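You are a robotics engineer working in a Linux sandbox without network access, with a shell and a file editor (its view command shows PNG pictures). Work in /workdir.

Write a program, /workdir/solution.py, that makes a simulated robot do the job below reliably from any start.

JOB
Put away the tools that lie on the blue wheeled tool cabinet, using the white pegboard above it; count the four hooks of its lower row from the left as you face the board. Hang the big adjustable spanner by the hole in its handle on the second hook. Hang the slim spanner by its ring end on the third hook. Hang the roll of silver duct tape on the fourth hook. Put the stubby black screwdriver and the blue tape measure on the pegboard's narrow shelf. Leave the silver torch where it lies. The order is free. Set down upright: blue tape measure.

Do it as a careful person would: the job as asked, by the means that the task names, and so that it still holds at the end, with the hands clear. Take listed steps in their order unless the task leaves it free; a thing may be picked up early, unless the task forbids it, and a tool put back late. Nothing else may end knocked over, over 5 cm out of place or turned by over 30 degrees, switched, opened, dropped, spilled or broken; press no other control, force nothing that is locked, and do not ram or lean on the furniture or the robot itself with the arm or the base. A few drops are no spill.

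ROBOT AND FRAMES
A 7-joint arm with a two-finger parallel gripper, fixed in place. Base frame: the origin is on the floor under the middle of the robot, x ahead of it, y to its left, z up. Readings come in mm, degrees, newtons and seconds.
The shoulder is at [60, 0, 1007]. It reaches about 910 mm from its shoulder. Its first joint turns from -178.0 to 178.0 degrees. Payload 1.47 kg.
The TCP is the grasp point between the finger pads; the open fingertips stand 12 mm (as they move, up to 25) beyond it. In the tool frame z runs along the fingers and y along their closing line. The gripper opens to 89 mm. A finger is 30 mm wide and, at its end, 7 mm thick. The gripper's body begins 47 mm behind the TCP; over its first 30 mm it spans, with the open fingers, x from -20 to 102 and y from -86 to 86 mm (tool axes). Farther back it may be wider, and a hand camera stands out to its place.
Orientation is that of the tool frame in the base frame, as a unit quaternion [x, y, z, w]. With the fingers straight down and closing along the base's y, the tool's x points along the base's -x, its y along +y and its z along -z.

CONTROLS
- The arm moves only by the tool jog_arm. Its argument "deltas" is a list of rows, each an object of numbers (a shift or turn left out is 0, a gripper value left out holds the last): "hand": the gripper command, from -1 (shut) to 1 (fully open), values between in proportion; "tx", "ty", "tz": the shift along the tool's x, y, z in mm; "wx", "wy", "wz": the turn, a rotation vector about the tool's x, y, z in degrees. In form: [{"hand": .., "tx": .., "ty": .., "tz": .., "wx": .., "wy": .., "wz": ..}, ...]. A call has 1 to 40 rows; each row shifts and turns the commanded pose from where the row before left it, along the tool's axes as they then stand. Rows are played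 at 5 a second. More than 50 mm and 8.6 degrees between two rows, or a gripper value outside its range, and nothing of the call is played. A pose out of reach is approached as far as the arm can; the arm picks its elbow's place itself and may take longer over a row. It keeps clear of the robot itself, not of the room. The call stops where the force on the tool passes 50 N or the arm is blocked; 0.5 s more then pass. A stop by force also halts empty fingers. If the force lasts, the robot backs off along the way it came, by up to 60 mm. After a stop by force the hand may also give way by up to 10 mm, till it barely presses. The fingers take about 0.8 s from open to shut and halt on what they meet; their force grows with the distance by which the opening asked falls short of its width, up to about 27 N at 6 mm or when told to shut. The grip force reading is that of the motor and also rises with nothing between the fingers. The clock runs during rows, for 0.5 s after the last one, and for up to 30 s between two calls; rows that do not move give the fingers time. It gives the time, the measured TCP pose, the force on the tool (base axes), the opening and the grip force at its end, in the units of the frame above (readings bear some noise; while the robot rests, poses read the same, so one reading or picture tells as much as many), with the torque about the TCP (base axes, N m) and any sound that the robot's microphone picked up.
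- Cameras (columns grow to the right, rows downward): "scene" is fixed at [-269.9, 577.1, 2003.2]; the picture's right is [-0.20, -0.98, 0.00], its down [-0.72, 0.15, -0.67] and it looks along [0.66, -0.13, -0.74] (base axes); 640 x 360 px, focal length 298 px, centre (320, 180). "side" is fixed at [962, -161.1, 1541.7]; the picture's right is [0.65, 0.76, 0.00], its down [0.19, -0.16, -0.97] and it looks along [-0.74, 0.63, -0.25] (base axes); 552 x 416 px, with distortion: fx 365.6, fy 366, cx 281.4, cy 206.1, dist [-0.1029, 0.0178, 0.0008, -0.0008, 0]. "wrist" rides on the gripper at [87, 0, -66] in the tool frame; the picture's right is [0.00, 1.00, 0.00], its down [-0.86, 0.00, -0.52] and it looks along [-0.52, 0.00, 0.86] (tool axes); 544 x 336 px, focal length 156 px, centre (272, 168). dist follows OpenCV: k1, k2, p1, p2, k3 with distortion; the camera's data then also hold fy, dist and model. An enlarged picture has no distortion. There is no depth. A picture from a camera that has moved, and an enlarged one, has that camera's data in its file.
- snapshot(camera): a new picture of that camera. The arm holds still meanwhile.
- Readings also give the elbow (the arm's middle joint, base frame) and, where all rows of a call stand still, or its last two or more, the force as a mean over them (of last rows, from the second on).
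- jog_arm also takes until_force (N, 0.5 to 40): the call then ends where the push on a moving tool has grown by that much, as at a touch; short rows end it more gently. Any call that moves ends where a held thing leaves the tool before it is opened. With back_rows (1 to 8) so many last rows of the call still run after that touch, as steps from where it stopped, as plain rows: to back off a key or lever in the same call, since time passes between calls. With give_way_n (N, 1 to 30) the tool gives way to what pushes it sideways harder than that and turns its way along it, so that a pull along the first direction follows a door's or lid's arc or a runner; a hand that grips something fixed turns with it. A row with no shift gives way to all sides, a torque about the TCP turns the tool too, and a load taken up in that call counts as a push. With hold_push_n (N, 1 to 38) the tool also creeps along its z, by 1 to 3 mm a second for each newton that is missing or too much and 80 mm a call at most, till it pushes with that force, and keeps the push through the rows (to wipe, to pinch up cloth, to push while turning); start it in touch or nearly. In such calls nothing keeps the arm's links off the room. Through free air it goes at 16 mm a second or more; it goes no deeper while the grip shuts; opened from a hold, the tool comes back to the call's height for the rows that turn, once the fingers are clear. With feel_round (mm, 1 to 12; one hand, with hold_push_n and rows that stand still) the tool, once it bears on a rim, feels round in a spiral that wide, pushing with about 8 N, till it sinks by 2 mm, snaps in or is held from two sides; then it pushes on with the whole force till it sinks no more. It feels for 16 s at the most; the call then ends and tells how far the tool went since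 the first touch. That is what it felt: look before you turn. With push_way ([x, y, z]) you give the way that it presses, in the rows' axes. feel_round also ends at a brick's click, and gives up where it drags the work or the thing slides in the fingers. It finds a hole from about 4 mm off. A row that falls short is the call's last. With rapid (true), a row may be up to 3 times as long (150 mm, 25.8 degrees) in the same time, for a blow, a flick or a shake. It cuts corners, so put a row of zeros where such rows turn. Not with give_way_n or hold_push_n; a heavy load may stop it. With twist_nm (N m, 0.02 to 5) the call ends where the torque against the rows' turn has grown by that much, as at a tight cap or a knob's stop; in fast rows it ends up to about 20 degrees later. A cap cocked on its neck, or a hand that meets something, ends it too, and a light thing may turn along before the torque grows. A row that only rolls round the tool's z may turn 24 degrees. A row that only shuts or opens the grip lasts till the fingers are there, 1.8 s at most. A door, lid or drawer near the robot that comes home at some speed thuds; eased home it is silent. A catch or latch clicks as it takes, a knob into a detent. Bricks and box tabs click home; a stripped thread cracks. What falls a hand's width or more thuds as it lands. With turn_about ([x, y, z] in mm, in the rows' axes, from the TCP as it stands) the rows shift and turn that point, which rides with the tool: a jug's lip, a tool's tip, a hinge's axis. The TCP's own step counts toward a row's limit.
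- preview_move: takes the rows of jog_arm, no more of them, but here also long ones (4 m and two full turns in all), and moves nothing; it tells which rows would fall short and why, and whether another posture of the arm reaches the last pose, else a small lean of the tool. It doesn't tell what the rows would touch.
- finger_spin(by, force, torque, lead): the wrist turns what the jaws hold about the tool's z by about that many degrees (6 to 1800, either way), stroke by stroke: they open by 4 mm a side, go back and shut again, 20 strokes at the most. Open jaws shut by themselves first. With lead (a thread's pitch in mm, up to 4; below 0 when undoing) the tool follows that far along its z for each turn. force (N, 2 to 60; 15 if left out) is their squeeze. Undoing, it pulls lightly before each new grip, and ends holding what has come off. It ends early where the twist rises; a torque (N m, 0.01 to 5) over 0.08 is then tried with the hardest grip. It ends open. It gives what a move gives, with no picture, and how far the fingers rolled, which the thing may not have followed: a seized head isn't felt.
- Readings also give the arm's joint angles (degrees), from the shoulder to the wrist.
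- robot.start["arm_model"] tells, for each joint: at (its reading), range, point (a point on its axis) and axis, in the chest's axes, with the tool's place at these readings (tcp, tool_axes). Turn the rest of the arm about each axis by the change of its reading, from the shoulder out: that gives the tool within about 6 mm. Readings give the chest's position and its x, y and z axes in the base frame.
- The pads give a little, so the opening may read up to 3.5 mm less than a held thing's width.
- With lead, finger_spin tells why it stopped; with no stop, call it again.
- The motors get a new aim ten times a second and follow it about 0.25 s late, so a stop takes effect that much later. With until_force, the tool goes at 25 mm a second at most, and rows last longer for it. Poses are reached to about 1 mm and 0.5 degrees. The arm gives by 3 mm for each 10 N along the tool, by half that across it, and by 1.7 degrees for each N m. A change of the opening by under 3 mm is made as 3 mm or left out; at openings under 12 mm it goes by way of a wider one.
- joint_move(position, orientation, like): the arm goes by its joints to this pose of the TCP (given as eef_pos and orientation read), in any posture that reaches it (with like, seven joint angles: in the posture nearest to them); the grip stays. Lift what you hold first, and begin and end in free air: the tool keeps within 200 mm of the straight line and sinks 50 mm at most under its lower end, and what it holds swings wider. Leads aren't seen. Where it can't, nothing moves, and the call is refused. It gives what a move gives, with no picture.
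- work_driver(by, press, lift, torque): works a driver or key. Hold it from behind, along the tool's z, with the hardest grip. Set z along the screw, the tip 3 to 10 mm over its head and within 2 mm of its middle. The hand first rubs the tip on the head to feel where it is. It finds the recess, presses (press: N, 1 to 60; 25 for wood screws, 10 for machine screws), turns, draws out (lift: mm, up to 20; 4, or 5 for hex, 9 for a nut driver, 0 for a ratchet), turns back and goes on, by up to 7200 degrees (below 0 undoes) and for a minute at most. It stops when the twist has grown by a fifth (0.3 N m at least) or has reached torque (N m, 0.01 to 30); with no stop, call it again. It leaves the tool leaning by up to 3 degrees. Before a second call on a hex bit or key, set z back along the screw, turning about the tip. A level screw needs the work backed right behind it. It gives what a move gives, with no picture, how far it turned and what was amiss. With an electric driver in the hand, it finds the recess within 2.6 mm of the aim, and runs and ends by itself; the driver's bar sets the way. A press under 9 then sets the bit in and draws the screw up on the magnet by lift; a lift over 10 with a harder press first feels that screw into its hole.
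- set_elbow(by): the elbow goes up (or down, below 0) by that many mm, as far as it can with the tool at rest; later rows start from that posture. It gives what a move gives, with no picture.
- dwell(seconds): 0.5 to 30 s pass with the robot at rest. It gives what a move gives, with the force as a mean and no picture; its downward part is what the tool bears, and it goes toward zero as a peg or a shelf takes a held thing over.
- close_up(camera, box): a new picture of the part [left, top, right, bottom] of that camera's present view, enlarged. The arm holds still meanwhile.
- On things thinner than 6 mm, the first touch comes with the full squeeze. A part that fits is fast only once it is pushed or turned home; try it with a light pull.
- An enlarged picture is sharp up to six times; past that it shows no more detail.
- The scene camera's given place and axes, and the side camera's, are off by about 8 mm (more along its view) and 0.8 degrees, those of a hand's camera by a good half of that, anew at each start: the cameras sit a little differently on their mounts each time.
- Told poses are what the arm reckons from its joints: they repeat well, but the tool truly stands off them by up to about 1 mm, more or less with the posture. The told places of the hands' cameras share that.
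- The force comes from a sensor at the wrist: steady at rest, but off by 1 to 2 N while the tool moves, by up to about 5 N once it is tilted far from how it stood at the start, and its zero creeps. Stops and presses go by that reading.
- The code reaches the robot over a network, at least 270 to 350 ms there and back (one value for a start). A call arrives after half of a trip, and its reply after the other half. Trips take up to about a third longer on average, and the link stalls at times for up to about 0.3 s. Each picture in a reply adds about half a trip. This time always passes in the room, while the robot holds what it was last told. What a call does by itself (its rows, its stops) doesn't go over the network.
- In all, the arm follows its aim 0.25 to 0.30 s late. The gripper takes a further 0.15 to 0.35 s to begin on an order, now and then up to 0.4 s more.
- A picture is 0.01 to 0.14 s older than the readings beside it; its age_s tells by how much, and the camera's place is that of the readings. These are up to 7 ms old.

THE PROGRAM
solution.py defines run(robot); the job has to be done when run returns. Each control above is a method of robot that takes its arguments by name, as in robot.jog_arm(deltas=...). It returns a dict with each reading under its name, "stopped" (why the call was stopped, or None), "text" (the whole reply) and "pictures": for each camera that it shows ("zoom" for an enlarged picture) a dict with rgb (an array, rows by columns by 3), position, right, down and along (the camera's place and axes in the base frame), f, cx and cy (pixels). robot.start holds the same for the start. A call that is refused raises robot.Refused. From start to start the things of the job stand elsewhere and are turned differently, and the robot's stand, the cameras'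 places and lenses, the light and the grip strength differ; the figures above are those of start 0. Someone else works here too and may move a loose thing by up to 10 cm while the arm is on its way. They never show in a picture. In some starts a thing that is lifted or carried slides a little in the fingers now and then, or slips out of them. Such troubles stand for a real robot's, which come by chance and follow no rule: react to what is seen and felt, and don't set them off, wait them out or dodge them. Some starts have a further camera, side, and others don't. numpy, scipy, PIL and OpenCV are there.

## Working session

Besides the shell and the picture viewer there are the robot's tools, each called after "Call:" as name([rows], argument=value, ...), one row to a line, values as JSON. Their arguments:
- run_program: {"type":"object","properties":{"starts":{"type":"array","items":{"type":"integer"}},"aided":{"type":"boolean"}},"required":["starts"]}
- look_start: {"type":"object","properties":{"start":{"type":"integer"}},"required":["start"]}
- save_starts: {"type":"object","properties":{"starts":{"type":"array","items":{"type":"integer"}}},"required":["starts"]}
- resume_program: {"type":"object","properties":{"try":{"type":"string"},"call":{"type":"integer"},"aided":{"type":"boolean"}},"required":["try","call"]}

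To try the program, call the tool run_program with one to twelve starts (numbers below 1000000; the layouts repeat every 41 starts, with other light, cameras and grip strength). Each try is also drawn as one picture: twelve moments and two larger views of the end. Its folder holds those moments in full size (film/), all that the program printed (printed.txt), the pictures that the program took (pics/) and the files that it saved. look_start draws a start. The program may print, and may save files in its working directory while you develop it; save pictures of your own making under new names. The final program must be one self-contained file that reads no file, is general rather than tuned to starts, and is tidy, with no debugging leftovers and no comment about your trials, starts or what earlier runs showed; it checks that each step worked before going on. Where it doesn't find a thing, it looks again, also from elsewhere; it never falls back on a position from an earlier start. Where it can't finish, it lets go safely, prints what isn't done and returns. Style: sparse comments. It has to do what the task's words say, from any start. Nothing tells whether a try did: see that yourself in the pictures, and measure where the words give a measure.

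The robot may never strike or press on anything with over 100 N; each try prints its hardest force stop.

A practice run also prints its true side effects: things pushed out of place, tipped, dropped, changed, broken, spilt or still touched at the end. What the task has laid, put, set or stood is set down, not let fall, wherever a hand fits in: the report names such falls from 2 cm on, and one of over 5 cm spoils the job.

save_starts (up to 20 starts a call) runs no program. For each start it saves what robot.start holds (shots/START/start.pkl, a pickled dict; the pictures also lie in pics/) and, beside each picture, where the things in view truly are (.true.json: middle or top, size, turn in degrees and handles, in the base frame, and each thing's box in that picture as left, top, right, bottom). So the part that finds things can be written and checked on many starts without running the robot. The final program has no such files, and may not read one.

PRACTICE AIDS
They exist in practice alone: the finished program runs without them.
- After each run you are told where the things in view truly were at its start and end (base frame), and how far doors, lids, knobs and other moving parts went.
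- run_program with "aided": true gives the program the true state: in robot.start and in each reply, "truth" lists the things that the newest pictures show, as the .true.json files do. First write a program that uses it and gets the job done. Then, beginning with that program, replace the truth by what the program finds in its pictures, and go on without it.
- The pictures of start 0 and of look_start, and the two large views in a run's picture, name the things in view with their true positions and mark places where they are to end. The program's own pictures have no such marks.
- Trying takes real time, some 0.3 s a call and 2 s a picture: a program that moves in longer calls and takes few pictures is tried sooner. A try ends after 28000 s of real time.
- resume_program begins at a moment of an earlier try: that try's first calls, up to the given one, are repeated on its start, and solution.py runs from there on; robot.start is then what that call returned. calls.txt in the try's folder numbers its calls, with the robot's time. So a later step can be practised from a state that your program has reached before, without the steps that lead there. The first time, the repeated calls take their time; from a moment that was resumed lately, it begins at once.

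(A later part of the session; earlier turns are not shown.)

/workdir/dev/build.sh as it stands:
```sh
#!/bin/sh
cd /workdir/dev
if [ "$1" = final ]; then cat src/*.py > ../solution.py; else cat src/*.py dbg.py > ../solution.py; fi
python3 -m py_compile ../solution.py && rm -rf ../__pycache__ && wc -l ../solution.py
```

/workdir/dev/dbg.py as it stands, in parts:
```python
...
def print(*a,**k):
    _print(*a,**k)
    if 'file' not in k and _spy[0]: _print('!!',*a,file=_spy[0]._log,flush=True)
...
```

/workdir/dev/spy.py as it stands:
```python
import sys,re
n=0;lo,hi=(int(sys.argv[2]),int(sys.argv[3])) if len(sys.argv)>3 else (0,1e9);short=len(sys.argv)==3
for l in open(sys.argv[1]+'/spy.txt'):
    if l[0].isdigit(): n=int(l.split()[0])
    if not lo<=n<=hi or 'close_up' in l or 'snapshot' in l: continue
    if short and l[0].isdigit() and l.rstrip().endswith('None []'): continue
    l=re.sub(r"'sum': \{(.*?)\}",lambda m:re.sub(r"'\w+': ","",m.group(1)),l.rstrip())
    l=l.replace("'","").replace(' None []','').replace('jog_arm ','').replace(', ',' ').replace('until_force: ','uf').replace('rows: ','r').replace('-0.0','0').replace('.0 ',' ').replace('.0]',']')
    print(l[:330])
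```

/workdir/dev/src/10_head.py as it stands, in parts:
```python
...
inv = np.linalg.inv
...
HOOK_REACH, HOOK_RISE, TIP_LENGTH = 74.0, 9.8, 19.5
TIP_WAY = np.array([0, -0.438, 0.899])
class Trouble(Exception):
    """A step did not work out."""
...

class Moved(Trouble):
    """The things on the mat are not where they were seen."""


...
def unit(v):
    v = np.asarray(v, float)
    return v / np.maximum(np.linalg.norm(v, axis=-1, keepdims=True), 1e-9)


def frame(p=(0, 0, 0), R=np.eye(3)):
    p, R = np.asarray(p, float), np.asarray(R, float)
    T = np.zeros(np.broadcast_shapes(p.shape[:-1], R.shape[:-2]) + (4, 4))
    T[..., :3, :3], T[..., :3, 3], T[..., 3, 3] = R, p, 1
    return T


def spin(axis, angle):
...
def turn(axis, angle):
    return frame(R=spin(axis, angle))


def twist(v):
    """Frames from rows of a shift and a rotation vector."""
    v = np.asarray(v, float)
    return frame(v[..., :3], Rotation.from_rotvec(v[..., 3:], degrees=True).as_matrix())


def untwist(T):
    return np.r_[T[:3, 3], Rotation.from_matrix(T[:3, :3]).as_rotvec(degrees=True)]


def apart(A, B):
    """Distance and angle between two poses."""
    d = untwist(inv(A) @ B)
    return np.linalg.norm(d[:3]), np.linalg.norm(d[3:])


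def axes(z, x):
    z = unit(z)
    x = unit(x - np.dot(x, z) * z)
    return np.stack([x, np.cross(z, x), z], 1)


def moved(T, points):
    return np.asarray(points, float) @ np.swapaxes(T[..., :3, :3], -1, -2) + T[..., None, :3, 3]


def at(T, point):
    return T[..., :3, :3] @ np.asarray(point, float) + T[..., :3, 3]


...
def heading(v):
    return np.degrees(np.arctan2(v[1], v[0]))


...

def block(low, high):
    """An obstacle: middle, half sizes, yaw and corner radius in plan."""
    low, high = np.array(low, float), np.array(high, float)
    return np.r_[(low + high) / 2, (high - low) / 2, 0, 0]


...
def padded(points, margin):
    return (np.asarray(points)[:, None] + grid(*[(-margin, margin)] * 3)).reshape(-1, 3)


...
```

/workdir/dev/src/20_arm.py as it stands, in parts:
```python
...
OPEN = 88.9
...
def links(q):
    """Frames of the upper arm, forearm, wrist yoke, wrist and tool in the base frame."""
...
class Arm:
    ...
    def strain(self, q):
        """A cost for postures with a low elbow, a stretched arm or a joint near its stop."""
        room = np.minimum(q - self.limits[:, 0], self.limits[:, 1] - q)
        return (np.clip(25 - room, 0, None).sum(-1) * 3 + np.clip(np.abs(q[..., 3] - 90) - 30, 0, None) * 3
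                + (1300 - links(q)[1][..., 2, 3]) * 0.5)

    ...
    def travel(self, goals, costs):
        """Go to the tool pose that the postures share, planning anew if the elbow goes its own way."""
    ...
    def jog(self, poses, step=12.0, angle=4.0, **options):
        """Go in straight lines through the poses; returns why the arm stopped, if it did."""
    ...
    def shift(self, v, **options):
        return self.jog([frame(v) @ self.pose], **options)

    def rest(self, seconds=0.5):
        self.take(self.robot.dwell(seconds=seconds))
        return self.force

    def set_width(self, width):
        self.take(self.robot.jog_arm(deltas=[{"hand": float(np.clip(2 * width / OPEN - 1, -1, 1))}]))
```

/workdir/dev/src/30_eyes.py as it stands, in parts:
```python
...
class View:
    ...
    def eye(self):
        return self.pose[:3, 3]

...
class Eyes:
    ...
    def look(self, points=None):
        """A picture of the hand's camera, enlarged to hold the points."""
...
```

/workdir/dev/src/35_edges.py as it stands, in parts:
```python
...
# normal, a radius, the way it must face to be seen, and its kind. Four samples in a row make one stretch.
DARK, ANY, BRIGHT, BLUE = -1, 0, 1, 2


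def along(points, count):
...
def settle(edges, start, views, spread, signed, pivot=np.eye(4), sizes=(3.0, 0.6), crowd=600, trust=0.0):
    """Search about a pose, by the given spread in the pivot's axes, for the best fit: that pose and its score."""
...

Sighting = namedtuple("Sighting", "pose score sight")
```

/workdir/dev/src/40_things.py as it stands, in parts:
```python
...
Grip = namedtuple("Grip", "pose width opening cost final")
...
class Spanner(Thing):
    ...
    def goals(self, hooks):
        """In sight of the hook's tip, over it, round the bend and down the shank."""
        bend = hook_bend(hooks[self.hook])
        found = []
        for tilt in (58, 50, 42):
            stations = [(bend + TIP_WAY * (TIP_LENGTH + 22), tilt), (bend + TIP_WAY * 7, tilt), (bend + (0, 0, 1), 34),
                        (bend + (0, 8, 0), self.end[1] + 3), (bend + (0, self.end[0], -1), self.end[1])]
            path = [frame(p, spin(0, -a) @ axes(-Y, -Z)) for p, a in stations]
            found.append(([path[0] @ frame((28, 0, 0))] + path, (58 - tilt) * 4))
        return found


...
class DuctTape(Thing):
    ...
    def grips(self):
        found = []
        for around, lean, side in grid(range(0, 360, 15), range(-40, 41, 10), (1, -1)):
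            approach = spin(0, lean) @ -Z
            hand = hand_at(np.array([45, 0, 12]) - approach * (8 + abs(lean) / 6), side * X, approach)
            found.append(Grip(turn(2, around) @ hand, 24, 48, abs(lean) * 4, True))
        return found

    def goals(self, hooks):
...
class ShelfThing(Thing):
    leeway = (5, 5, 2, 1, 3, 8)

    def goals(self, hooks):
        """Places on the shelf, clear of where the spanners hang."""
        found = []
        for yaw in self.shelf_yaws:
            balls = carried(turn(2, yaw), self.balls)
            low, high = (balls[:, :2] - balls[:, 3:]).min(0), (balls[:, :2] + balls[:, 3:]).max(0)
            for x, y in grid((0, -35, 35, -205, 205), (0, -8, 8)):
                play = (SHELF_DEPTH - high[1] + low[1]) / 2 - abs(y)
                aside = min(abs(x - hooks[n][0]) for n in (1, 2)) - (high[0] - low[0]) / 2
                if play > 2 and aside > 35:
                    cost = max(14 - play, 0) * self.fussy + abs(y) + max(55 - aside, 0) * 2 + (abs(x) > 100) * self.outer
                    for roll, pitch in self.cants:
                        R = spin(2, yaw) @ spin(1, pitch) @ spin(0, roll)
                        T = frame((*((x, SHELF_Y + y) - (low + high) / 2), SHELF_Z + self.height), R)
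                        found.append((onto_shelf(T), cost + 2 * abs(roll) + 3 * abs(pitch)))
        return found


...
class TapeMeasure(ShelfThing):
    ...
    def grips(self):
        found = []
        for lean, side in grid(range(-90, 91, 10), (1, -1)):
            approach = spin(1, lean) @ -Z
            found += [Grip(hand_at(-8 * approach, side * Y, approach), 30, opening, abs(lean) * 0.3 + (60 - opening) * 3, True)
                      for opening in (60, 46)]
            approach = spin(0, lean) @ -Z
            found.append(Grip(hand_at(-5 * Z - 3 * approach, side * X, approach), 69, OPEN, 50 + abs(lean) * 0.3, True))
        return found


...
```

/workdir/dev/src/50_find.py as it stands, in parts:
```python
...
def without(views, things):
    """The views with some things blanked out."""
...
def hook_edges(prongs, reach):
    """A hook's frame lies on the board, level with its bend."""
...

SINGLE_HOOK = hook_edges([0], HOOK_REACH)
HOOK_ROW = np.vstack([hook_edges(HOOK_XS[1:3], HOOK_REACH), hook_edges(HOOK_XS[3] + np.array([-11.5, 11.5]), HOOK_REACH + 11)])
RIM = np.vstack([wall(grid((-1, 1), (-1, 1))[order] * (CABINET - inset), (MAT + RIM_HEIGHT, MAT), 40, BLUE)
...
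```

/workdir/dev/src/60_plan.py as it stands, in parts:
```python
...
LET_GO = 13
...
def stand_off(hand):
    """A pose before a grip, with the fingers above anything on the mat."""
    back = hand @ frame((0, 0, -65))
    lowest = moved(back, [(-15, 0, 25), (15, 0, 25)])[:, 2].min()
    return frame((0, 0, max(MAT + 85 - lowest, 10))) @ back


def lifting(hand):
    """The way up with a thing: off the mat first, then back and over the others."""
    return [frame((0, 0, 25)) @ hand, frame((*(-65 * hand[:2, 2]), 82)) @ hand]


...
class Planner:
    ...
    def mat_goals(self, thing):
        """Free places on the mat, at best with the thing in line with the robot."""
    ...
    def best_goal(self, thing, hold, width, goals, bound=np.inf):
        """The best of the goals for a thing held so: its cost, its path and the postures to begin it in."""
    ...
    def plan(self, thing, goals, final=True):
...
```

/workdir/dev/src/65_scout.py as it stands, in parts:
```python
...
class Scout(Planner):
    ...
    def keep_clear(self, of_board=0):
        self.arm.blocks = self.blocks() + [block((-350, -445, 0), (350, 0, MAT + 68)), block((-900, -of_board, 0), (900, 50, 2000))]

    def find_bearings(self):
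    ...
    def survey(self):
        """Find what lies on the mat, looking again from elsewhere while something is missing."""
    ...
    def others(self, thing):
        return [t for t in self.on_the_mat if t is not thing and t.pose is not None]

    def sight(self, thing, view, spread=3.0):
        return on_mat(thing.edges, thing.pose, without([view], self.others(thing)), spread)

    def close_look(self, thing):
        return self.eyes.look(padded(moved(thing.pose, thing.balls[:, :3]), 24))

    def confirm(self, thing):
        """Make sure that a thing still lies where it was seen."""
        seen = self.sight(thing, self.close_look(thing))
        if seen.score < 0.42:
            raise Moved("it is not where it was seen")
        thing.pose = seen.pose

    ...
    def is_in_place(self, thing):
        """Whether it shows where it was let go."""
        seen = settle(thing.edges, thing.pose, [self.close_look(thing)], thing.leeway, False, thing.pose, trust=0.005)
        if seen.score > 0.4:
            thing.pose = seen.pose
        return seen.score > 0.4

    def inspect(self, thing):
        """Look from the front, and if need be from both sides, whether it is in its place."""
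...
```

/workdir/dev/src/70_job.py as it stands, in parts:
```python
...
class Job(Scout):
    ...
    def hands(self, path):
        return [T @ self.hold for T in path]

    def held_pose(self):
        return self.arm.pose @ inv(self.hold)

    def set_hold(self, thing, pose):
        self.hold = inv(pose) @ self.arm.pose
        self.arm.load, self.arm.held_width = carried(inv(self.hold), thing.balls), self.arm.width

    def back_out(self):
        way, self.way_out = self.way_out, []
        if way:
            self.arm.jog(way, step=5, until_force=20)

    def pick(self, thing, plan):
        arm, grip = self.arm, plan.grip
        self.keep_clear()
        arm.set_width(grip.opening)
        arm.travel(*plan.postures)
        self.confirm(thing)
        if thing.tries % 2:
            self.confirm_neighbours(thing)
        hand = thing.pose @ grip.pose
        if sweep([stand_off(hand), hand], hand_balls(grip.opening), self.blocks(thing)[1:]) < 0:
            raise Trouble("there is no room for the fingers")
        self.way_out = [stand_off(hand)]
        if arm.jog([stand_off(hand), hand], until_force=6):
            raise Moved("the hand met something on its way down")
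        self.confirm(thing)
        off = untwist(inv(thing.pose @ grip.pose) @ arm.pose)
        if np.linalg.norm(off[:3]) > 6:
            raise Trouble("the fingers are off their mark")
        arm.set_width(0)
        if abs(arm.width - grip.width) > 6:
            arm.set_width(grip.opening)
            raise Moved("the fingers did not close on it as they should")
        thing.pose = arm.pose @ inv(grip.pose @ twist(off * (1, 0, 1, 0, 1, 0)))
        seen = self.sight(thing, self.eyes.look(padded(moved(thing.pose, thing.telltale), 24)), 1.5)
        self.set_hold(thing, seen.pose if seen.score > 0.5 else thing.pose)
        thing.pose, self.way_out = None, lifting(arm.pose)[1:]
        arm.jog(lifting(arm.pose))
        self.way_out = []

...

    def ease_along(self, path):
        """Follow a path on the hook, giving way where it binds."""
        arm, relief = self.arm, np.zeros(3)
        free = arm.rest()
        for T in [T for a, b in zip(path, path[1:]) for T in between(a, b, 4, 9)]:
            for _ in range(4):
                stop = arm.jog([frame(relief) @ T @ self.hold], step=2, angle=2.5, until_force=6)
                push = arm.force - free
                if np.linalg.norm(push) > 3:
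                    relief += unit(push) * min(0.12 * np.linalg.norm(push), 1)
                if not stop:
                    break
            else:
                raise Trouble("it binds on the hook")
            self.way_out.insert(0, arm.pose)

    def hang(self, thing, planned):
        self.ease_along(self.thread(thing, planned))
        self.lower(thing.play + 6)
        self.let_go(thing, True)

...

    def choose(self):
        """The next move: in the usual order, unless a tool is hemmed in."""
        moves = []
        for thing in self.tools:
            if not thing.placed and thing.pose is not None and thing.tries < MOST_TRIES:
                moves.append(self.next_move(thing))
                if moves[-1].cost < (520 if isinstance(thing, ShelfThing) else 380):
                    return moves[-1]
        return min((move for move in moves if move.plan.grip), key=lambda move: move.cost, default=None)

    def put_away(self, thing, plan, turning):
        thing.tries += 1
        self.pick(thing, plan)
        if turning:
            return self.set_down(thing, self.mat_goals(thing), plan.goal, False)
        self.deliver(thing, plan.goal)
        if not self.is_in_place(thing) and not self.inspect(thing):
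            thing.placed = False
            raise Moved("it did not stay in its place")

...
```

View /workdir/view/m.png

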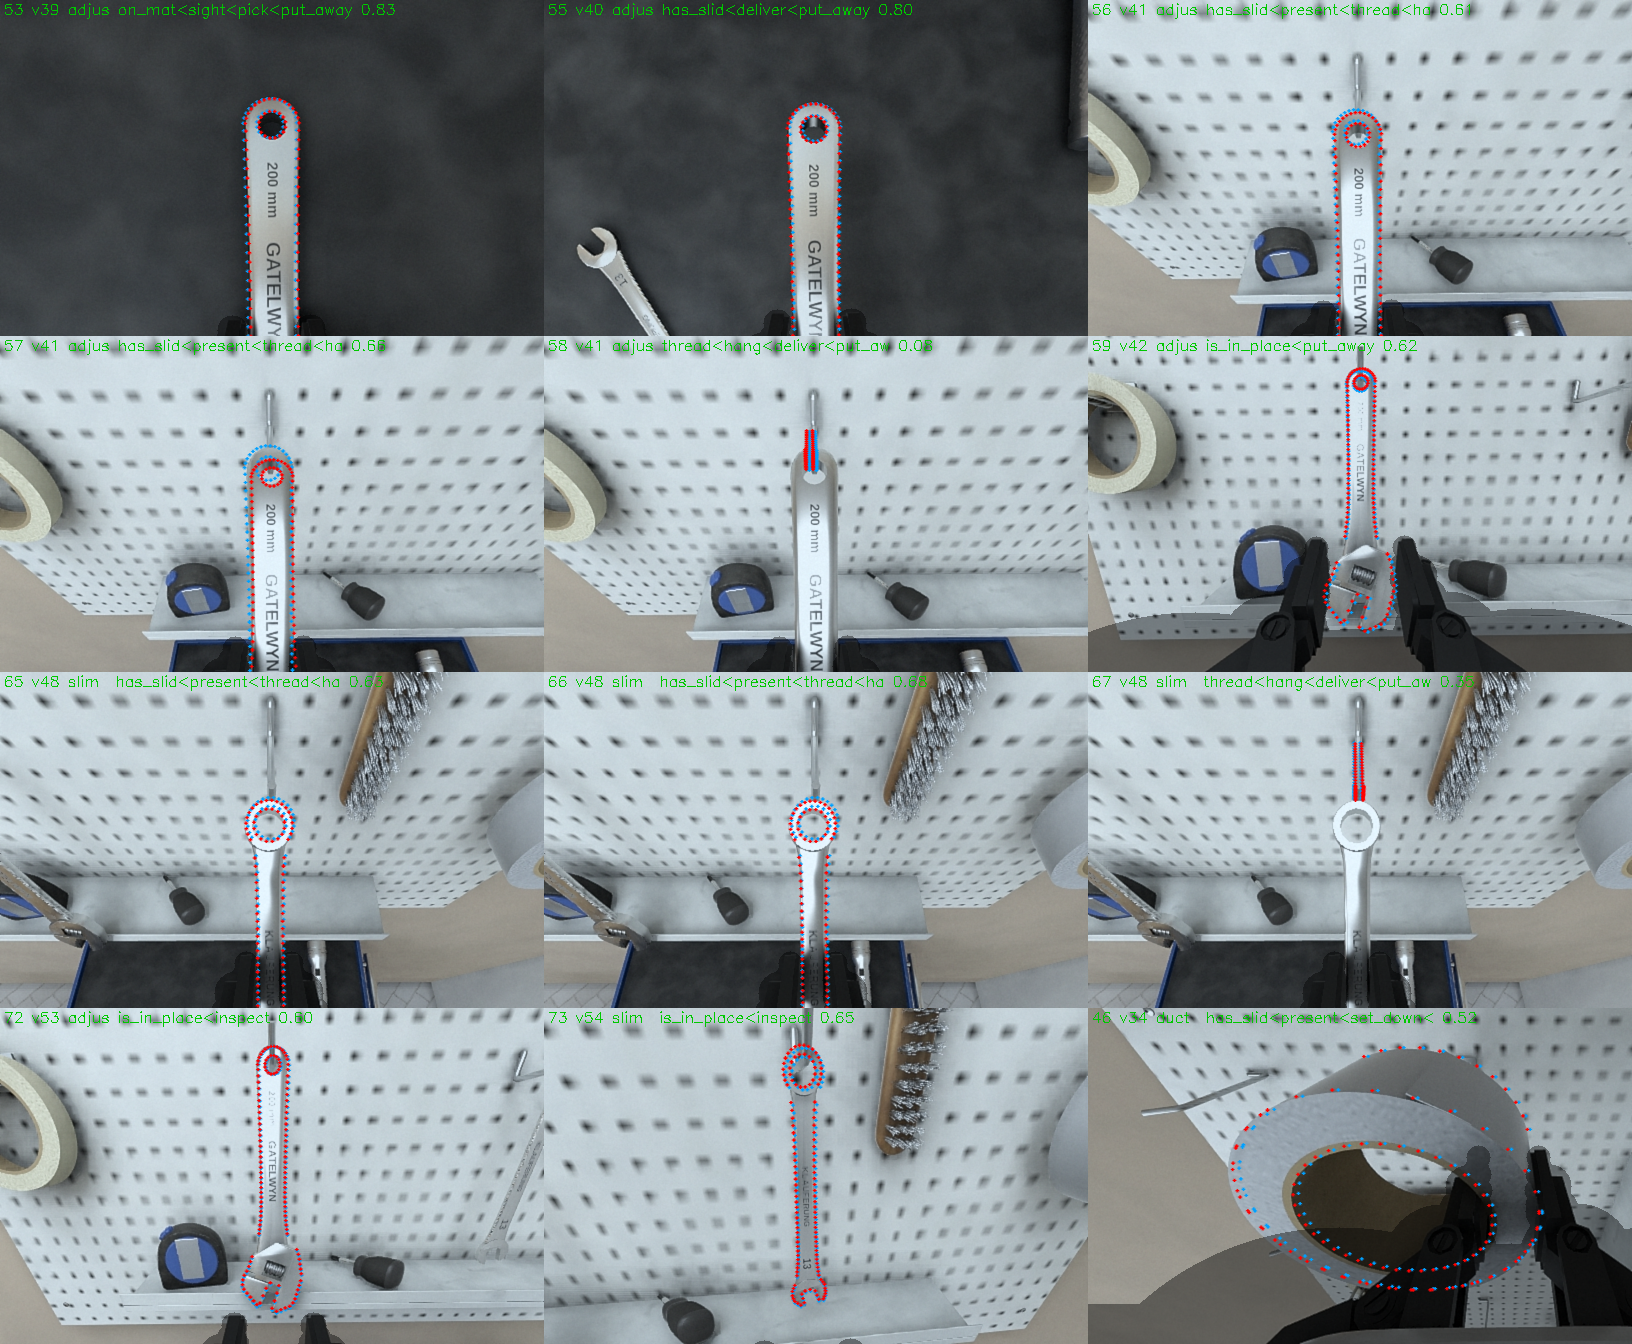

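```bash
cd /workdir/dev && python3 - <<'E'
def sub(p,a,b,n=1):
    s=open(p).read();assert a in s,(p,a);open(p,'w').write(s.replace(a,b))
p='src/40_things.py'
sub(p,'''            path = [frame(p, spin(0, -a) @ axes(-Y, -Z)) for p, a in stations]
            found.append(([path[0] @ frame((28, 0, 0))] + path, (58 - tilt) * 4))
''','''            found.append(([frame(p, spin(0, -a) @ axes(-Y, -Z)) for p, a in stations], (58 - tilt) * 4))
''')
sub(p,'''            stations = [(bend + TIP_WAY * (TIP_LENGTH + 22), tilt), (bend + TIP_WAY * 7, tilt), (bend + (0, 0, 1), 34),
                        (bend + (0, 8, 0), self.end[1] + 3), (bend + (0, self.end[0], -1), self.end[1])]
''','''            stations = [(bend + (0, -130, -70), 76), (bend + TIP_WAY * (TIP_LENGTH + 22), tilt), (bend + TIP_WAY * 7, tilt),
                        (bend + (0, 0, 1), 34), (bend + (0, 8, 0), self.end[1] + 3), (bend + (0, self.end[0], -1), self.end[1])]
''')
sub(p,'''"""In sight of the hook's tip, over it, round the bend and down the shank."""''','''"""From where it shows against the mat: over the hook's tip, round the bend and down the shank."""''')
sub(p,'np.array([45, 0, 12])','np.array([46.5, 0, 12])')
sub(p,'Grip(turn(2, around) @ hand, 24, 48,','Grip(turn(2, around) @ hand, 22, 48,')
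sub(p,'side * X, approach), 69, OPEN','side * X, approach), 71, OPEN')
sub(p,'leeway = (5, 5, 2, 1, 3, 8)','leeway = (7, 7, 2, 1, 3, 10)')
sub('src/20_arm.py','''        """A cost for postures with a low elbow, a stretched arm or a joint near its stop."""''','''        """A cost for postures with a low elbow, a stretched arm, a straight wrist or a joint near its stop."""''')
sub('src/20_arm.py','''                + (1300 - links(q)[1][..., 2, 3]) * 0.5)''','''                + np.clip(18 - np.abs(q[..., 5]), 0, None) * 2 + (1300 - links(q)[1][..., 2, 3]) * 0.5)''')
sub('src/10_head.py','''def block(low, high):''','''def level(T, z):
    return frame((*T[:2, 3], z), spin(2, heading(T[:, 0])))


def block(low, high):''')
sub('src/35_edges.py','''Sighting = namedtuple("Sighting", "pose score sight")
''','''def refit(edges, pose, views, spread, signed, pivot, margin):
    """The fit right at a pose, unless one farther off is better by a margin."""
    near = settle(edges, pose, views, np.minimum(spread, 0.5), signed, pivot, (1.5, 0.6), 100, 0.01)
    far = settle(edges, pose, views, spread, signed, pivot, crowd=1200, trust=0.006)
    return far if far.score > near.score + margin else near

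''')
sub('src/35_edges.py','DARK, ANY, BRIGHT, BLUE = -1, 0, 1, 2\n','DARK, ANY, BRIGHT, BLUE = -1, 0, 1, 2\nSighting = namedtuple("Sighting", "pose score sight")\n')
sub('src/50_find.py','SINGLE_HOOK = hook_edges([0], HOOK_REACH)\n','')
p='src/70_job.py';s=open(p).read()
i=s.index('        self.confirm(thing)\n        off =');j=s.index('    def ease_along')
s=s[:i]+'''        seen = refit(thing.edges, thing.pose, without([self.close_look(thing)], self.others(thing)),
                     (9, 9, 0, 0, 0, 9), True, frame(at(thing.pose, thing.middle)), 0.25)
        off = untwist(inv(seen.pose @ grip.pose) @ arm.pose)
        if seen.score < 0.15 < seen.sight or np.linalg.norm(off[:3]) > 6:
            raise Moved("it is not between the fingers")
        arm.set_width(0)
        if abs(arm.width - grip.width) > 6:
            arm.set_width(grip.opening)
            raise Moved("the fingers did not close on it as they should")
        thing.pose = arm.pose @ inv(grip.pose @ twist(off * (1, 0, 1, 0, 1, 0)))
        if isinstance(thing, Spanner):
            seen = self.sight(thing, self.eyes.look(padded(moved(thing.pose, thing.telltale), 24)), 1.5)
            thing.pose = seen.pose if seen.score > 0.5 else thing.pose
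        self.set_hold(thing, thing.pose)
        thing.pose, self.way_out = None, lifting(arm.pose)[1:]
        arm.jog(lifting(arm.pose))
        self.way_out = []

    def check_hold(self, thing):
        """Look how the thing sits in the fingers now."""
        pose, bright = self.held_pose(), isinstance(thing, Spanner)
        view = self.eyes.look(padded(moved(pose, thing.telltale), 28))
        seen = refit(thing.edges, pose, [view], (7, 0.6, 7, 0.7, 10, 0.7), bright, self.arm.pose, 0.06 if bright else 0.15)
        self.set_hold(thing, seen.pose)
        return apart(pose, seen.pose)

    def present(self, thing, goals, planned=None):
        """Bring the held thing to where a goal's path begins, and give that path."""
        arm = self.arm
        for _ in range(4):
            path = planned and self.best_goal(thing, self.hold, arm.width, [(planned, 0)], 350)
            _, planned, postures = path if path and path[1] else self.best_goal(thing, self.hold, arm.width, goals)
            if planned is None:
                raise Regrip("it cannot go there as it is held")
            self.keep_clear()
            arm.travel(*postures)
            if max(self.check_hold(thing)) < 3:
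                return planned
        raise Regrip("it keeps sliding in the fingers")

    def lower(self, depth):
        """Go down gently till the held thing bears on something."""
        if not self.arm.shift((0, 0, -depth), step=1, until_force=3):
            raise Trouble("nothing takes its weight")

    def let_go(self, thing, pose, placed):
        arm = self.arm
        thing.pose, thing.placed, arm.load = pose, placed, None
        arm.set_width(arm.width + LET_GO)
        self.way_out = [arm.pose @ frame((0, 0, -70)) if placed else stand_off(arm.pose)]
        self.back_out()

    def carry_in(self, path):
        """Take the held thing along a path to just over its end; a touch near a station shifts the rest."""
        arm, aside = self.arm, np.eye(4)
        self.way_out = [arm.pose]
        for hand in self.hands(path[1:-1]):
            if arm.jog([aside @ hand], until_force=5):
                short = (arm.pose - hand)[:3, 3] * (1, 1, 0)
                aside = frame(short + 2 * unit(short))
                if np.linalg.norm(short) > 12 or arm.jog([aside @ hand], until_force=5):
                    raise Trouble("it met something on the way to its place")
            self.way_out.insert(0, aside @ hand)
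        arm.jog([frame((0, 0, 10)) @ aside @ path[-1] @ self.hold], step=4, until_force=4)

    def set_down(self, thing, goals, planned=None, placed=True):
        path = self.present(thing, goals, planned)
        self.carry_in(path)
        self.lower(26)
        pose = self.held_pose()
        if placed and pose[2, 3] > path[-1][2, 3] + 15:
            raise Trouble("it comes to rest too high")
        self.let_go(thing, pose if placed and isinstance(thing, DuctTape) else level(pose, path[-1][2, 3]), placed)

    def thread(self, thing, path):
        """Lower a spanner's hole over the hook's tip, and feel that it has caught."""
        arm = self.arm
        start, over, through = self.hands(path[:3])
        self.way_out = [start]
        if arm.jog([frame((0, -25, -5)) @ over], step=20, until_force=None) or arm.jog([over], until_force=4) or arm.jog([over]):
            raise Trouble("it met the hook too soon")
        self.way_out.insert(0, over)
        if arm.jog([through], step=2, until_force=3):
            raise Trouble("the hook's tip missed the hole")
        self.way_out.insert(0, through)
        if not arm.shift(path[2][:3, 0] * (thing.play + 4), step=1, until_force=2.5):
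            raise Trouble("the hook does not hold it")
        arm.jog([through])

'''.replace(', until_force=None','')+s[j:]
i=s.index('    def hang(');j=s.index('    def choose')
s=s[:i]+'''    def hang(self, thing, goals, planned):
        path = self.present(thing, goals, planned)
        self.thread(thing, path)
        self.ease_along(path[2:])
        self.lower(thing.play + 6)
        self.let_go(thing, self.held_pose(), True)

    def deliver(self, thing, planned):
        for _ in range(3):
            try:
                return (self.hang if isinstance(thing, Spanner) else self.set_down)(thing, thing.goals(self.hooks), planned)
            except (Lost, Regrip):
                raise
            except Trouble as trouble:
                print(f"{thing.name}: {trouble}")
                self.back_out()
        raise Regrip("it needs a new grip")

'''+s[j:]
i=s.index('    def put_away(');
s=s[:i]+'''    def put_away(self, move):
        thing = move.thing
        thing.tries += 1
        self.pick(thing, move.plan)
        if move.turning:
            return self.set_down(thing, self.mat_goals(thing), move.plan.goal, False)
        self.deliver(thing, move.plan.goal)
        if not self.is_in_place(thing) and not self.inspect(thing):
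            thing.placed = False
            raise Moved("it did not stay in its place")

    def recover(self, move, trouble):
        """Get back to an empty hand in free air, and find the things anew if they may have moved."""
        arm, thing = self.arm, move.thing
        try:
            if arm.load is not None:
                self.back_out()
                self.set_down(thing, self.mat_goals(thing), placed=False)
        except Lost:
            pass
        if thing.pose is None:
            arm.set_width(move.plan.grip.opening)
            self.way_out = [arm.pose @ frame((0, 0, -70))] if self.way_out else []
        self.back_out()
        if thing.pose is None or isinstance(trouble, Moved):
            self.survey()
        if thing.pose is None and not move.turning:
            thing.pose = move.plan.goal[-1]
            thing.placed = self.inspect(thing)
            thing.pose = thing.pose if thing.placed else None

    def work(self):
        self.find_bearings()
        self.survey()
        while move := self.choose():
            try:
                self.put_away(move)
            except Trouble as trouble:
                print(f"{move.thing.name}: {trouble}")
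                self.recover(move, trouble)
        for thing in self.tools:
            thing.placed = thing.placed and self.inspect(thing)


def run(robot):
    job = Job(robot)
    try:
        job.work()
    except (Trouble, robot.Refused) as trouble:
        print(f"Stopped: {trouble}")
    left = [thing.name for thing in job.tools if not thing.placed]
    print("Not done: " + ", ".join(left) if left else "All five tools are put away.")
'''
open(p,'w').write(s)
sub('src/10_head.py','''class Moved(Trouble):''','''class Regrip(Trouble):
    """The carried thing has to be laid down and taken anew."""


class Moved(Trouble):''')
E
./build.sh
```

```text
1617 ../solution.py
```

Call:
run_program(starts=[4,1,3,5], aided=true)

```text
start 4: the program ran to its end; ended at 442 s after 192 calls; force stops 0; side effects: none; picture: runs/016_start4/film.png
truly, at the start (base frame, mm): stubby screwdriver middle [406.0, -342.0, 976.0], turned 118.0 degrees; pegboard shelf top [620.0, -408.0, 1228.0], turned -135.0 degrees; tape measure middle [632.0, -331.0, 993.0], turned -134.0 degrees; adjustable spanner middle [437.0, -270.0, 968.0], turned 135.0 degrees; bottom second pegboard hook top [700.0, -326.0, 1423.0], turned -135.0 degrees; spanner middle [524.0, -207.0, 964.0], turned 141.0 degrees; bottom third pegboard hook top [538.0, -488.0, 1423.0], turned -135.0 degrees; duct tape middle [636.0, -107.0, 984.0], turned -174.0 degrees; bottom right pegboard hook top [354.0, -663.0, 1423.0], turned -135.0 degrees; top tool cabinet drawer middle [438.0, -226.0, 872.0], slid to 0.0 (shut 0.0, open 375.0)
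truly, at the end (base frame, mm): stubby screwdriver middle [621.0, -408.0, 1244.0], turned -168.0 degrees; pegboard shelf top [620.0, -408.0, 1228.0], turned -135.0 degrees; tape measure middle [767.0, -266.0, 1261.0], turned -125.0 degrees; adjustable spanner middle [677.0, -300.0, 1330.0], turned 135.0 degrees; bottom second pegboard hook top [700.0, -326.0, 1423.0], turned -135.0 degrees; spanner middle [534.0, -485.0, 1341.0], turned 151.0 degrees; bottom third pegboard hook top [538.0, -488.0, 1423.0], turned -135.0 degrees; duct tape middle [356.0, -664.0, 1387.0], turned -155.0 degrees; bottom right pegboard hook top [354.0, -663.0, 1423.0], turned -135.0 degrees; wire brush middle [502.0, -560.0, 1497.0], turned -45.0 degrees; masking tape middle [628.0, -434.0, 1589.0], turned 34.0 degrees; torch middle [416.0, -532.0, 982.0], turned -45.0 degrees
truly, parts that move: top tool cabinet drawer slides from 0 (shut) to 375 (open) mm: 0 at the start, 0 to 0 on the way, 0 at the end; second tool cabinet drawer slides from 0 (shut) to 375 (open) mm: 0 at the start, 0 to 0 on the way, 0 at the end; third tool cabinet drawer slides from 0 (shut) to 375 (open) mm: 0 at the start, 0 to 0 on the way, 0 at the end; fourth tool cabinet drawer slides from 0 (shut) to 375 (open) mm: 0 at the start, 0 to 0 on the way, 0 at the end
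tape measure: it slipped out of the fingers
slim spanner: it is not between the fingers
All five tools are put away.

start 1: the program ran to its end; ended at 659 s after 250 calls; force stops 0; side effects: none; picture: runs/016_start1/film.png
truly, at the start (base frame, mm): stubby screwdriver middle [557.0, 547.0, 976.0], turned -140.0 degrees; pegboard shelf top [479.0, 691.0, 1228.0], turned -45.0 degrees; tape measure middle [497.0, 682.0, 993.0], turned -17.0 degrees; adjustable spanner middle [354.0, 494.0, 968.0], turned -135.0 degrees; bottom second pegboard hook top [397.0, 771.0, 1423.0], turned -45.0 degrees; spanner middle [232.0, 556.0, 964.0], turned 85.0 degrees; bottom third pegboard hook top [559.0, 609.0, 1423.0], turned -45.0 degrees; duct tape middle [118.0, 711.0, 984.0], turned 132.0 degrees; bottom right pegboard hook top [734.0, 425.0, 1423.0], turned -45.0 degrees
truly, at the end (base frame, mm): stubby screwdriver middle [481.0, 699.0, 1244.0], turned 84.0 degrees; pegboard shelf top [479.0, 691.0, 1228.0], turned -45.0 degrees; tape measure middle [626.0, 547.0, 1261.0], turned -135.0 degrees; adjustable spanner middle [370.0, 744.0, 1329.0], turned -135.0 degrees; bottom second pegboard hook top [397.0, 771.0, 1423.0], turned -45.0 degrees; spanner middle [551.0, 601.0, 1341.0], turned -117.0 degrees; bottom third pegboard hook top [559.0, 609.0, 1423.0], turned -45.0 degrees; duct tape middle [734.0, 426.0, 1387.0], turned -35.0 degrees; bottom right pegboard hook top [734.0, 425.0, 1423.0], turned -45.0 degrees; wire brush middle [630.0, 573.0, 1497.0], turned 45.0 degrees; masking tape middle [505.0, 699.0, 1589.0], turned 124.0 degrees; torch middle [616.0, 473.0, 982.0], turned 45.0 degrees
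truly, parts that move: top tool cabinet drawer slides from 0 (shut) to 375 (open) mm: 0 at the start, 0 to 0 on the way, 0 at the end; second tool cabinet drawer slides from 0 (shut) to 375 (open) mm: 0 at the start, 0 to 0 on the way, 0 at the end; third tool cabinet drawer slides from 0 (shut) to 375 (open) mm: 0 at the start, 0 to 0 on the way, 0 at the end; fourth tool cabinet drawer slides from 0 (shut) to 375 (open) mm: 0 at the start, 0 to 0 on the way, 0 at the end
screwdriver: it cannot go there as it is held
adjustable spanner: it is not where it was seen
All five tools are put away.

start 3: the program ran to its end; ended at 456 s after 186 calls; force stops 0; side effects: none; picture: runs/016_start3/film.png
truly, at the start (base frame, mm): stubby screwdriver middle [126.0, -465.0, 976.0], turned 140.0 degrees; pegboard shelf top [479.0, -549.0, 1228.0], turned -135.0 degrees; tape measure middle [439.0, -612.0, 993.0], turned 29.0 degrees; adjustable spanner middle [266.0, -387.0, 968.0], turned -36.0 degrees; bottom second pegboard hook top [559.0, -468.0, 1423.0], turned -135.0 degrees; spanner middle [355.0, -304.0, 964.0], turned 159.0 degrees; bottom third pegboard hook top [397.0, -629.0, 1423.0], turned -135.0 degrees; duct tape middle [657.0, -341.0, 984.0], turned -141.0 degrees; bottom right pegboard hook top [213.0, -804.0, 1423.0], turned -135.0 degrees
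truly, at the end (base frame, mm): stubby screwdriver middle [481.0, -552.0, 1244.0], turned 77.0 degrees; pegboard shelf top [479.0, -549.0, 1228.0], turned -135.0 degrees; tape measure middle [623.0, -406.0, 1261.0], turned 45.0 degrees; adjustable spanner middle [533.0, -441.0, 1330.0], turned 134.0 degrees; bottom second pegboard hook top [559.0, -468.0, 1423.0], turned -135.0 degrees; spanner middle [392.0, -626.0, 1341.0], turned 148.0 degrees; bottom third pegboard hook top [397.0, -629.0, 1423.0], turned -135.0 degrees; duct tape middle [215.0, -806.0, 1388.0], turned -140.0 degrees; bottom right pegboard hook top [213.0, -804.0, 1423.0], turned -135.0 degrees; wire brush middle [361.0, -701.0, 1497.0], turned -45.0 degrees; masking tape middle [487.0, -576.0, 1589.0], turned 34.0 degrees; torch middle [263.0, -716.0, 982.0], turned -45.0 degrees
truly, parts that move: top tool cabinet drawer slides from 0 (shut) to 375 (open) mm: 0 at the start, 0 to 0 on the way, 0 at the end; second tool cabinet drawer slides from 0 (shut) to 375 (open) mm: 0 at the start, 0 to 0 on the way, 0 at the end; third tool cabinet drawer slides from 0 (shut) to 375 (open) mm: 0 at the start, 0 to 0 on the way, 0 at the end; fourth tool cabinet drawer slides from 0 (shut) to 375 (open) mm: 0 at the start, 0 to 0 on the way, 0 at the end
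duct tape: it is not where it was seen
All five tools are put away.

start 5: the program ran to its end; ended at 531 s after 214 calls; force stops 0; side effects: none; picture: runs/016_start5/film.png
truly, at the start (base frame, mm): stubby screwdriver middle [100.0, -526.0, 976.0], turned 139.0 degrees; pegboard shelf top [479.0, -549.0, 1228.0], turned -135.0 degrees; tape measure middle [695.0, -353.0, 993.0], turned 48.0 degrees; adjustable spanner middle [296.0, -412.0, 968.0], turned 135.0 degrees; bottom second pegboard hook top [559.0, -468.0, 1423.0], turned -135.0 degrees; spanner middle [380.0, -350.0, 964.0], turned -24.0 degrees; bottom third pegboard hook top [397.0, -629.0, 1423.0], turned -135.0 degrees; duct tape middle [524.0, -226.0, 984.0], turned -5.0 degrees; bottom right pegboard hook top [213.0, -804.0, 1423.0], turned -135.0 degrees
truly, at the end (base frame, mm): stubby screwdriver middle [482.0, -549.0, 1244.0], turned 80.0 degrees; pegboard shelf top [479.0, -549.0, 1228.0], turned -135.0 degrees; tape measure middle [620.0, -402.0, 1261.0], turned 56.0 degrees; adjustable spanner middle [534.0, -441.0, 1330.0], turned 134.0 degrees; bottom second pegboard hook top [559.0, -468.0, 1423.0], turned -135.0 degrees; spanner middle [392.0, -625.0, 1341.0], turned 143.0 degrees; bottom third pegboard hook top [397.0, -629.0, 1423.0], turned -135.0 degrees; duct tape middle [214.0, -804.0, 1387.0], turned -126.0 degrees; bottom right pegboard hook top [213.0, -804.0, 1423.0], turned -135.0 degrees; wire brush middle [361.0, -701.0, 1497.0], turned -45.0 degrees; masking tape middle [487.0, -576.0, 1589.0], turned 34.0 degrees; torch middle [274.0, -673.0, 982.0], turned -45.0 degrees
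truly, parts that move: top tool cabinet drawer slides from 0 (shut) to 375 (open) mm: 0 at the start, 0 to 0 on the way, 0 at the end; second tool cabinet drawer slides from 0 (shut) to 375 (open) mm: 0 at the start, 0 to 0 on the way, 0 at the end; third tool cabinet drawer slides from 0 (shut) to 375 (open) mm: 0 at the start, 0 to 0 on the way, 0 at the end; fourth tool cabinet drawer slides from 0 (shut) to 375 (open) mm: 0 at the start, 0 to 0 on the way, 0 at the end
adjustable spanner: the hook does not hold it
adjustable spanner: the hook does not hold it
adjustable spanner: the hook does not hold it
adjustable spanner: it needs a new grip
All five tools are put away.
```

```bash
cd /workdir/dev && python3 - <<'E'
s=open('spy.py').read()
s=s.replace("    print(l[:330])","    l=re.sub(r'stopped in row (\\d+): the force on the tool changed.*',r'STOP \\1',l);l=re.sub(r'\\[-?\\d+( -?\\d+){6}\\] ','',l) if short else l\n    print(l[:260])")
open('spy.py','w').write(s)
E
python3 spy.py ../runs/016_start5 s | grep -v "confirm_neigh"
```

```text
# fit 0  survey view 6 score 0.81 sight 0.97 [0.2 -1.1 0 0 0 0]
# search adjustable spanner 0.90 [33.8 -182.9 964.5] -90 [0 0 1]
# search slim spanner 0.91 [-42.7 -330.6 964] 111 [0 0 1]
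# search duct tape 0.73 [-260.8 -245.8 984] -178 [0 0 1]
# search torch 0.79 [231.9 -102 982] 89 [0 0 1]
# search tape measure 0.74 [-292.4 -33 993.5] -178 [0 0 1]
# search screwdriver 0.82 [250.3 -306.7 976.5] -90 [0 0 1]
# move screwdriver 218  grip z [-0.77 0 -0.64] w 35 62 goal [20 -37 1244] 4s
# fit 16 screwdriver on_mat<sight<confirm view 12 score 0.80 sight 1.00 [0.2 -0.4 0 0 0 2.5]
# fit 19 screwdriver refit<pick<put_away view 14 score 0.51 sight 0.43 [0.2 -0.1 0 0 0 -0.1]
# fit 20 screwdriver refit<pick<put_away view 14 score 0.52 sight 0.41 [2.5 4.4 0 0 0 -4.6]
# fit 21 screwdriver refit<check_hold<present view 15 score 0.59 sight 0.18 [0.3 0.3 -0.2 -0.3 0.1 -0.6]
# fit 22 screwdriver refit<check_hold<present view 15 score 0.71 sight 0.25 [-1.1 0.5 -5.7 -0.1 8.7 0.2]
38 shift<lower {uf3 r26 -21.5 5.6 13.5 0 0 0.0} -> 95 [11.4 -46.4 1264.3] F [1.3 -4.4 2.2] w 35.6 STOP 9
# fit 23 screwdriver is_in_place<put_away view 16 score 0.89 sight 1.00 [-3.9 -4.9 -1.8 0.4 1.9 3.2]
# move tape measure 307  grip z [0 -0.77 -0.64] w 71 88.9 goal [-205 -47 1262] 3s
# fit 24 tape measure on_mat<sight<confirm view 17 score 0.59 sight 0.43 [-0.3 1.7 0 0 0 0.7]
# fit 25 tape measure refit<pick<put_away view 19 score 0.32 sight 0.34 [0.1 0 0 0 0 0.2]
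# fit 26 tape measure refit<pick<put_away view 19 score 0.43 sight 0.33 [1 -1.1 0 0 0 4.7]
# fit 27 tape measure refit<check_hold<present view 20 score 0.18 sight 0.17 [0.5 0.1 0 0.1 0.3 0]
# fit 28 tape measure refit<check_hold<present view 20 score 0.56 sight 0.19 [0.2 -4.1 2.8 -8 0.6 -1]
# fit 29 tape measure refit<check_hold<present view 21 score 0.49 sight 0.19 [-0.1 0.4 0 0.1 -0.1 -0.1]
# fit 30 tape measure refit<check_hold<present view 21 score 0.47 sight 0.23 [0 -1.6 -2.5 -4.9 -0.1 -0.6]
60 shift<lower {uf3 r26 -17.2 0.2 19.5 0 0 0} -> 148.3 [-203.3 -54.1 1263.9] F [1.3 -0.1 -2.4] w 72 STOP 8
# fit 31 tape measure is_in_place<put_away view 22 score 0.74 sight 0.33 [2.6 4.8 -0.9 -1.2 -1.1 1.6]
# move duct tape 190  grip z [09 -0.15 -0.98] w 22 48 goal [368 -56 1388] 28s
# fit 32 duct tape on_mat<sight<confirm view 23 score 0.77 sight 0.91 [0.2 0.8 0 0 0 1]
# fit 34 duct tape refit<pick<put_away view 25 score 0.60 sight 0.73 [0.1 0 0 0 0 0.1]
# fit 35 duct tape refit<pick<put_away view 25 score 0.63 sight 0.75 [0 0 0 0 0 -5.8]
# fit 36 duct tape refit<check_hold<present view 26 score 0.62 sight 0.61 [-0.3 0.6 -0.5 0.1 0.3 0.5]
# fit 37 duct tape refit<check_hold<present view 26 score 0.65 sight 0.60 [-1 -0.8 -0.5 2.3 -0.5 -0.1]
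83 shift<lower {uf3 r27 0.3 26 0 0 0 0.0} -> 230.1 [365.9 -78.6 1343.8] F [1.2 -4 0.7] w 22.4 STOP 12
# fit 38 duct tape is_in_place<put_away view 27 score 0.67 sight 0.89 [-1.5 1 -0.9 1.4 3.4 0]
# move adjustable spanner 65  grip z [-0.5 0 -0.87] w 22 44 goal [-114 -65 1421] 1s
# fit 39 adjustable spanner on_mat<sight<confirm view 28 score 0.83 sight 1.00 [0.2 -0.5 0 0 0 0]
# fit 42 adjustable spanner refit<pick<put_away view 30 score 0.83 sight 0.74 [-0.1 -0.3 0 0 0 0]
# fit 43 adjustable spanner refit<pick<put_away view 30 score 0.83 sight 0.74 [-0.3 -0.4 0 0 0 0]
# fit 44 adjustable spanner on_mat<sight<pick view 31 score 0.83 sight 0.56 [-0.2 -2.1 0 0 0 0.5]
# fit 45 adjustable spanner refit<check_hold<present view 32 score 0.35 sight 0.57 [-0.1 0.2 0.4 0 0.2 -0.1]
# fit 46 adjustable spanner refit<check_hold<present view 32 score 0.42 sight 0.53 [8.1 0.3 -2.2 -0.4 -4.7 -0.2]
# fit 47 adjustable spanner refit<check_hold<present view 33 score 0.32 sight 0.53 [0.1 0.1 0 0 0 -0.1]
# fit 48 adjustable spanner refit<check_hold<present view 33 score 0.41 sight 0.48 [18.2 1.2 -21.9 0 -14.6 -0.6]
# fit 49 adjustable spanner refit<check_hold<present view 34 score 0.30 sight 0.48 [0 -0.9 -0.1 0 0 0.5]
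# fit 50 adjustable spanner refit<check_hold<present view 34 score 0.29 sight 0.48 [-2.4 -0.9 -0.5 -0.1 -1.9 0.4]
!! adjustable spanner: the hook does not hold it
# fit 51 adjustable spanner refit<check_hold<present view 35 score 0.28 sight 0.49 [0.1 -0.3 0.2 -0.1 0 0.1]
# fit 52 adjustable spanner refit<check_hold<present view 35 score 0.30 sight 0.48 [0 -0.4 -0.1 0.1 -0.9 0.2]
!! adjustable spanner: the hook does not hold it
# fit 53 adjustable spanner refit<check_hold<present view 36 score 0.30 sight 0.48 [0.1 0.9 0.1 0.1 0 -0.3]
# fit 54 adjustable spanner refit<check_hold<present view 36 score 0.31 sight 0.48 [-3.1 0.6 -1.3 0.9 -1.5 -0.1]
!! adjustable spanner: the hook does not hold it
!! adjustable spanner: it needs a new grip
# fit 55 adjustable spanner refit<check_hold<present view 37 score 0.34 sight 0.47 [0.3 0.4 -0.2 0 -0.3 -0.3]
# fit 56 adjustable spanner refit<check_hold<present view 37 score 0.81 sight 0.54 [-15.1 -1 34.5 0 19.7 0.5]
# fit 57 adjustable spanner refit<check_hold<present view 38 score 0.83 sight 0.55 [0 -0.1 0.1 0.1 0.1 0.2]
# fit 58 adjustable spanner refit<check_hold<present view 38 score 0.83 sight 0.55 [-1.3 -0.2 -1.9 0 0.1 0.2]
135 shift<lower {uf3 r27 -12.8 -0.2 22.6 0 0 0} -> 365.4 [59.8 -248.8 989.6] F [1 -1 -2] w 22.1 STOP 9
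# move adjustable spanner 56  grip z [-0.34 0 -0.94] w 22 44 goal [-114 -65 1421] 1s
# fit 59 adjustable spanner on_mat<sight<confirm view 39 score 0.81 sight 1.00 [-2.6 0 0 0 0 -0.1]
# fit 60 adjustable spanner refit<pick<put_away view 40 score 0.82 sight 0.75 [-0.1 -0.2 0 0 0 0.1]
# fit 61 adjustable spanner refit<pick<put_away view 40 score 0.82 sight 0.75 [-0.4 -0.3 0 0 0 0.2]
# fit 62 adjustable spanner on_mat<sight<pick view 41 score 0.84 sight 0.56 [-0.1 -1.1 0 0 0 0.2]
# fit 63 adjustable spanner refit<check_hold<present view 42 score 0.47 sight 0.56 [0 -0.2 0.4 0 0.2 -0.1]
# fit 64 adjustable spanner refit<check_hold<present view 42 score 0.47 sight 0.55 [0.5 -0.1 1.3 0.2 -1 -0.1]
153 shift<thread {uf2.5 r8 -6.8 0 -2.4 0 0 0.0} -> 404.9 [-112.8 -179.1 1394] F [2 -0.3 -2.5] w 22.4 STOP 6
163 shift<lower {uf3 r10 -9.1 0 -1.1 0 0 0} -> 426.3 [-113.4 -111.7 1326.2] F [2.1 -2.6 0.8] w 22.4 STOP 5
# fit 65 adjustable spanner is_in_place<put_away view 43 score 0.64 sight 0.94 [0 0.2 3.2 -1.5 2.2 -0.2]
# move slim spanner 208  grip z [-0.17 0 -0.98] w 13 35 goal [114 -54 1421] 1s
# fit 66 slim spanner on_mat<sight<confirm view 44 score 0.88 sight 1.00 [-0.7 0.2 0 0 0 0.1]
# fit 67 slim spanner refit<pick<put_away view 46 score 0.86 sight 0.76 [0.1 -0.1 0 0 0 -0.2]
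# fit 68 slim spanner refit<pick<put_away view 46 score 0.86 sight 0.76 [0.2 0 0 0 0 -0.3]
# fit 69 slim spanner on_mat<sight<pick view 47 score 0.82 sight 0.52 [-0.1 1.1 0 0 0 -0.3]
# fit 70 slim spanner refit<check_hold<present view 48 score 0.80 sight 0.52 [0.3 -1.5 0.1 -0.3 0 0.5]
# fit 71 slim spanner refit<check_hold<present view 48 score 0.80 sight 0.52 [0.6 -1.6 2.6 -0.4 2.4 0.4]
186 shift<thread {uf2.5 r9 -8.6 0.1 -1.5 0 0 0.0} -> 479 [114.3 -160.3 1390.8] F [1.8 -0.6 -0.7] w 14 STOP 7
199 shift<lower {uf3 r11 -10.6 0.1 -1.2 0 0 0} -> 503.8 [114.1 -82 1333.9] F [2.2 -2.9 2] w 14 STOP 8
# fit 72 slim spanner is_in_place<put_away view 49 score 0.63 sight 1.00 [-0.5 -0.6 0.4 -4.6 1.3 0.1]
# fit 73 screwdriver is_in_place<inspect view 50 score 0.70 sight 0.98 [-1.7 -1.9 1 -0.1 3.1 -10.5]
# fit 74 tape measure is_in_place<inspect view 51 score 0.77 sight 0.65 [-0.9 1.8 1.8 1.5 0.9 0.4]
# fit 75 duct tape is_in_place<inspect view 52 score 0.64 sight 1.00 [-0.3 0.3 -0.5 0.4 -0.6 0]
# fit 76 adjustable spanner is_in_place<inspect view 53 score 0.57 sight 0.88 [0.7 0.2 2 0.3 0.1 -0.2]
# fit 77 slim spanner is_in_place<inspect view 54 score 0.62 sight 1.00 [-0.4 -0.3 2 -1.2 0.1 0.3]
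!! All five tools are put away.
# real 349 cpu 80
```

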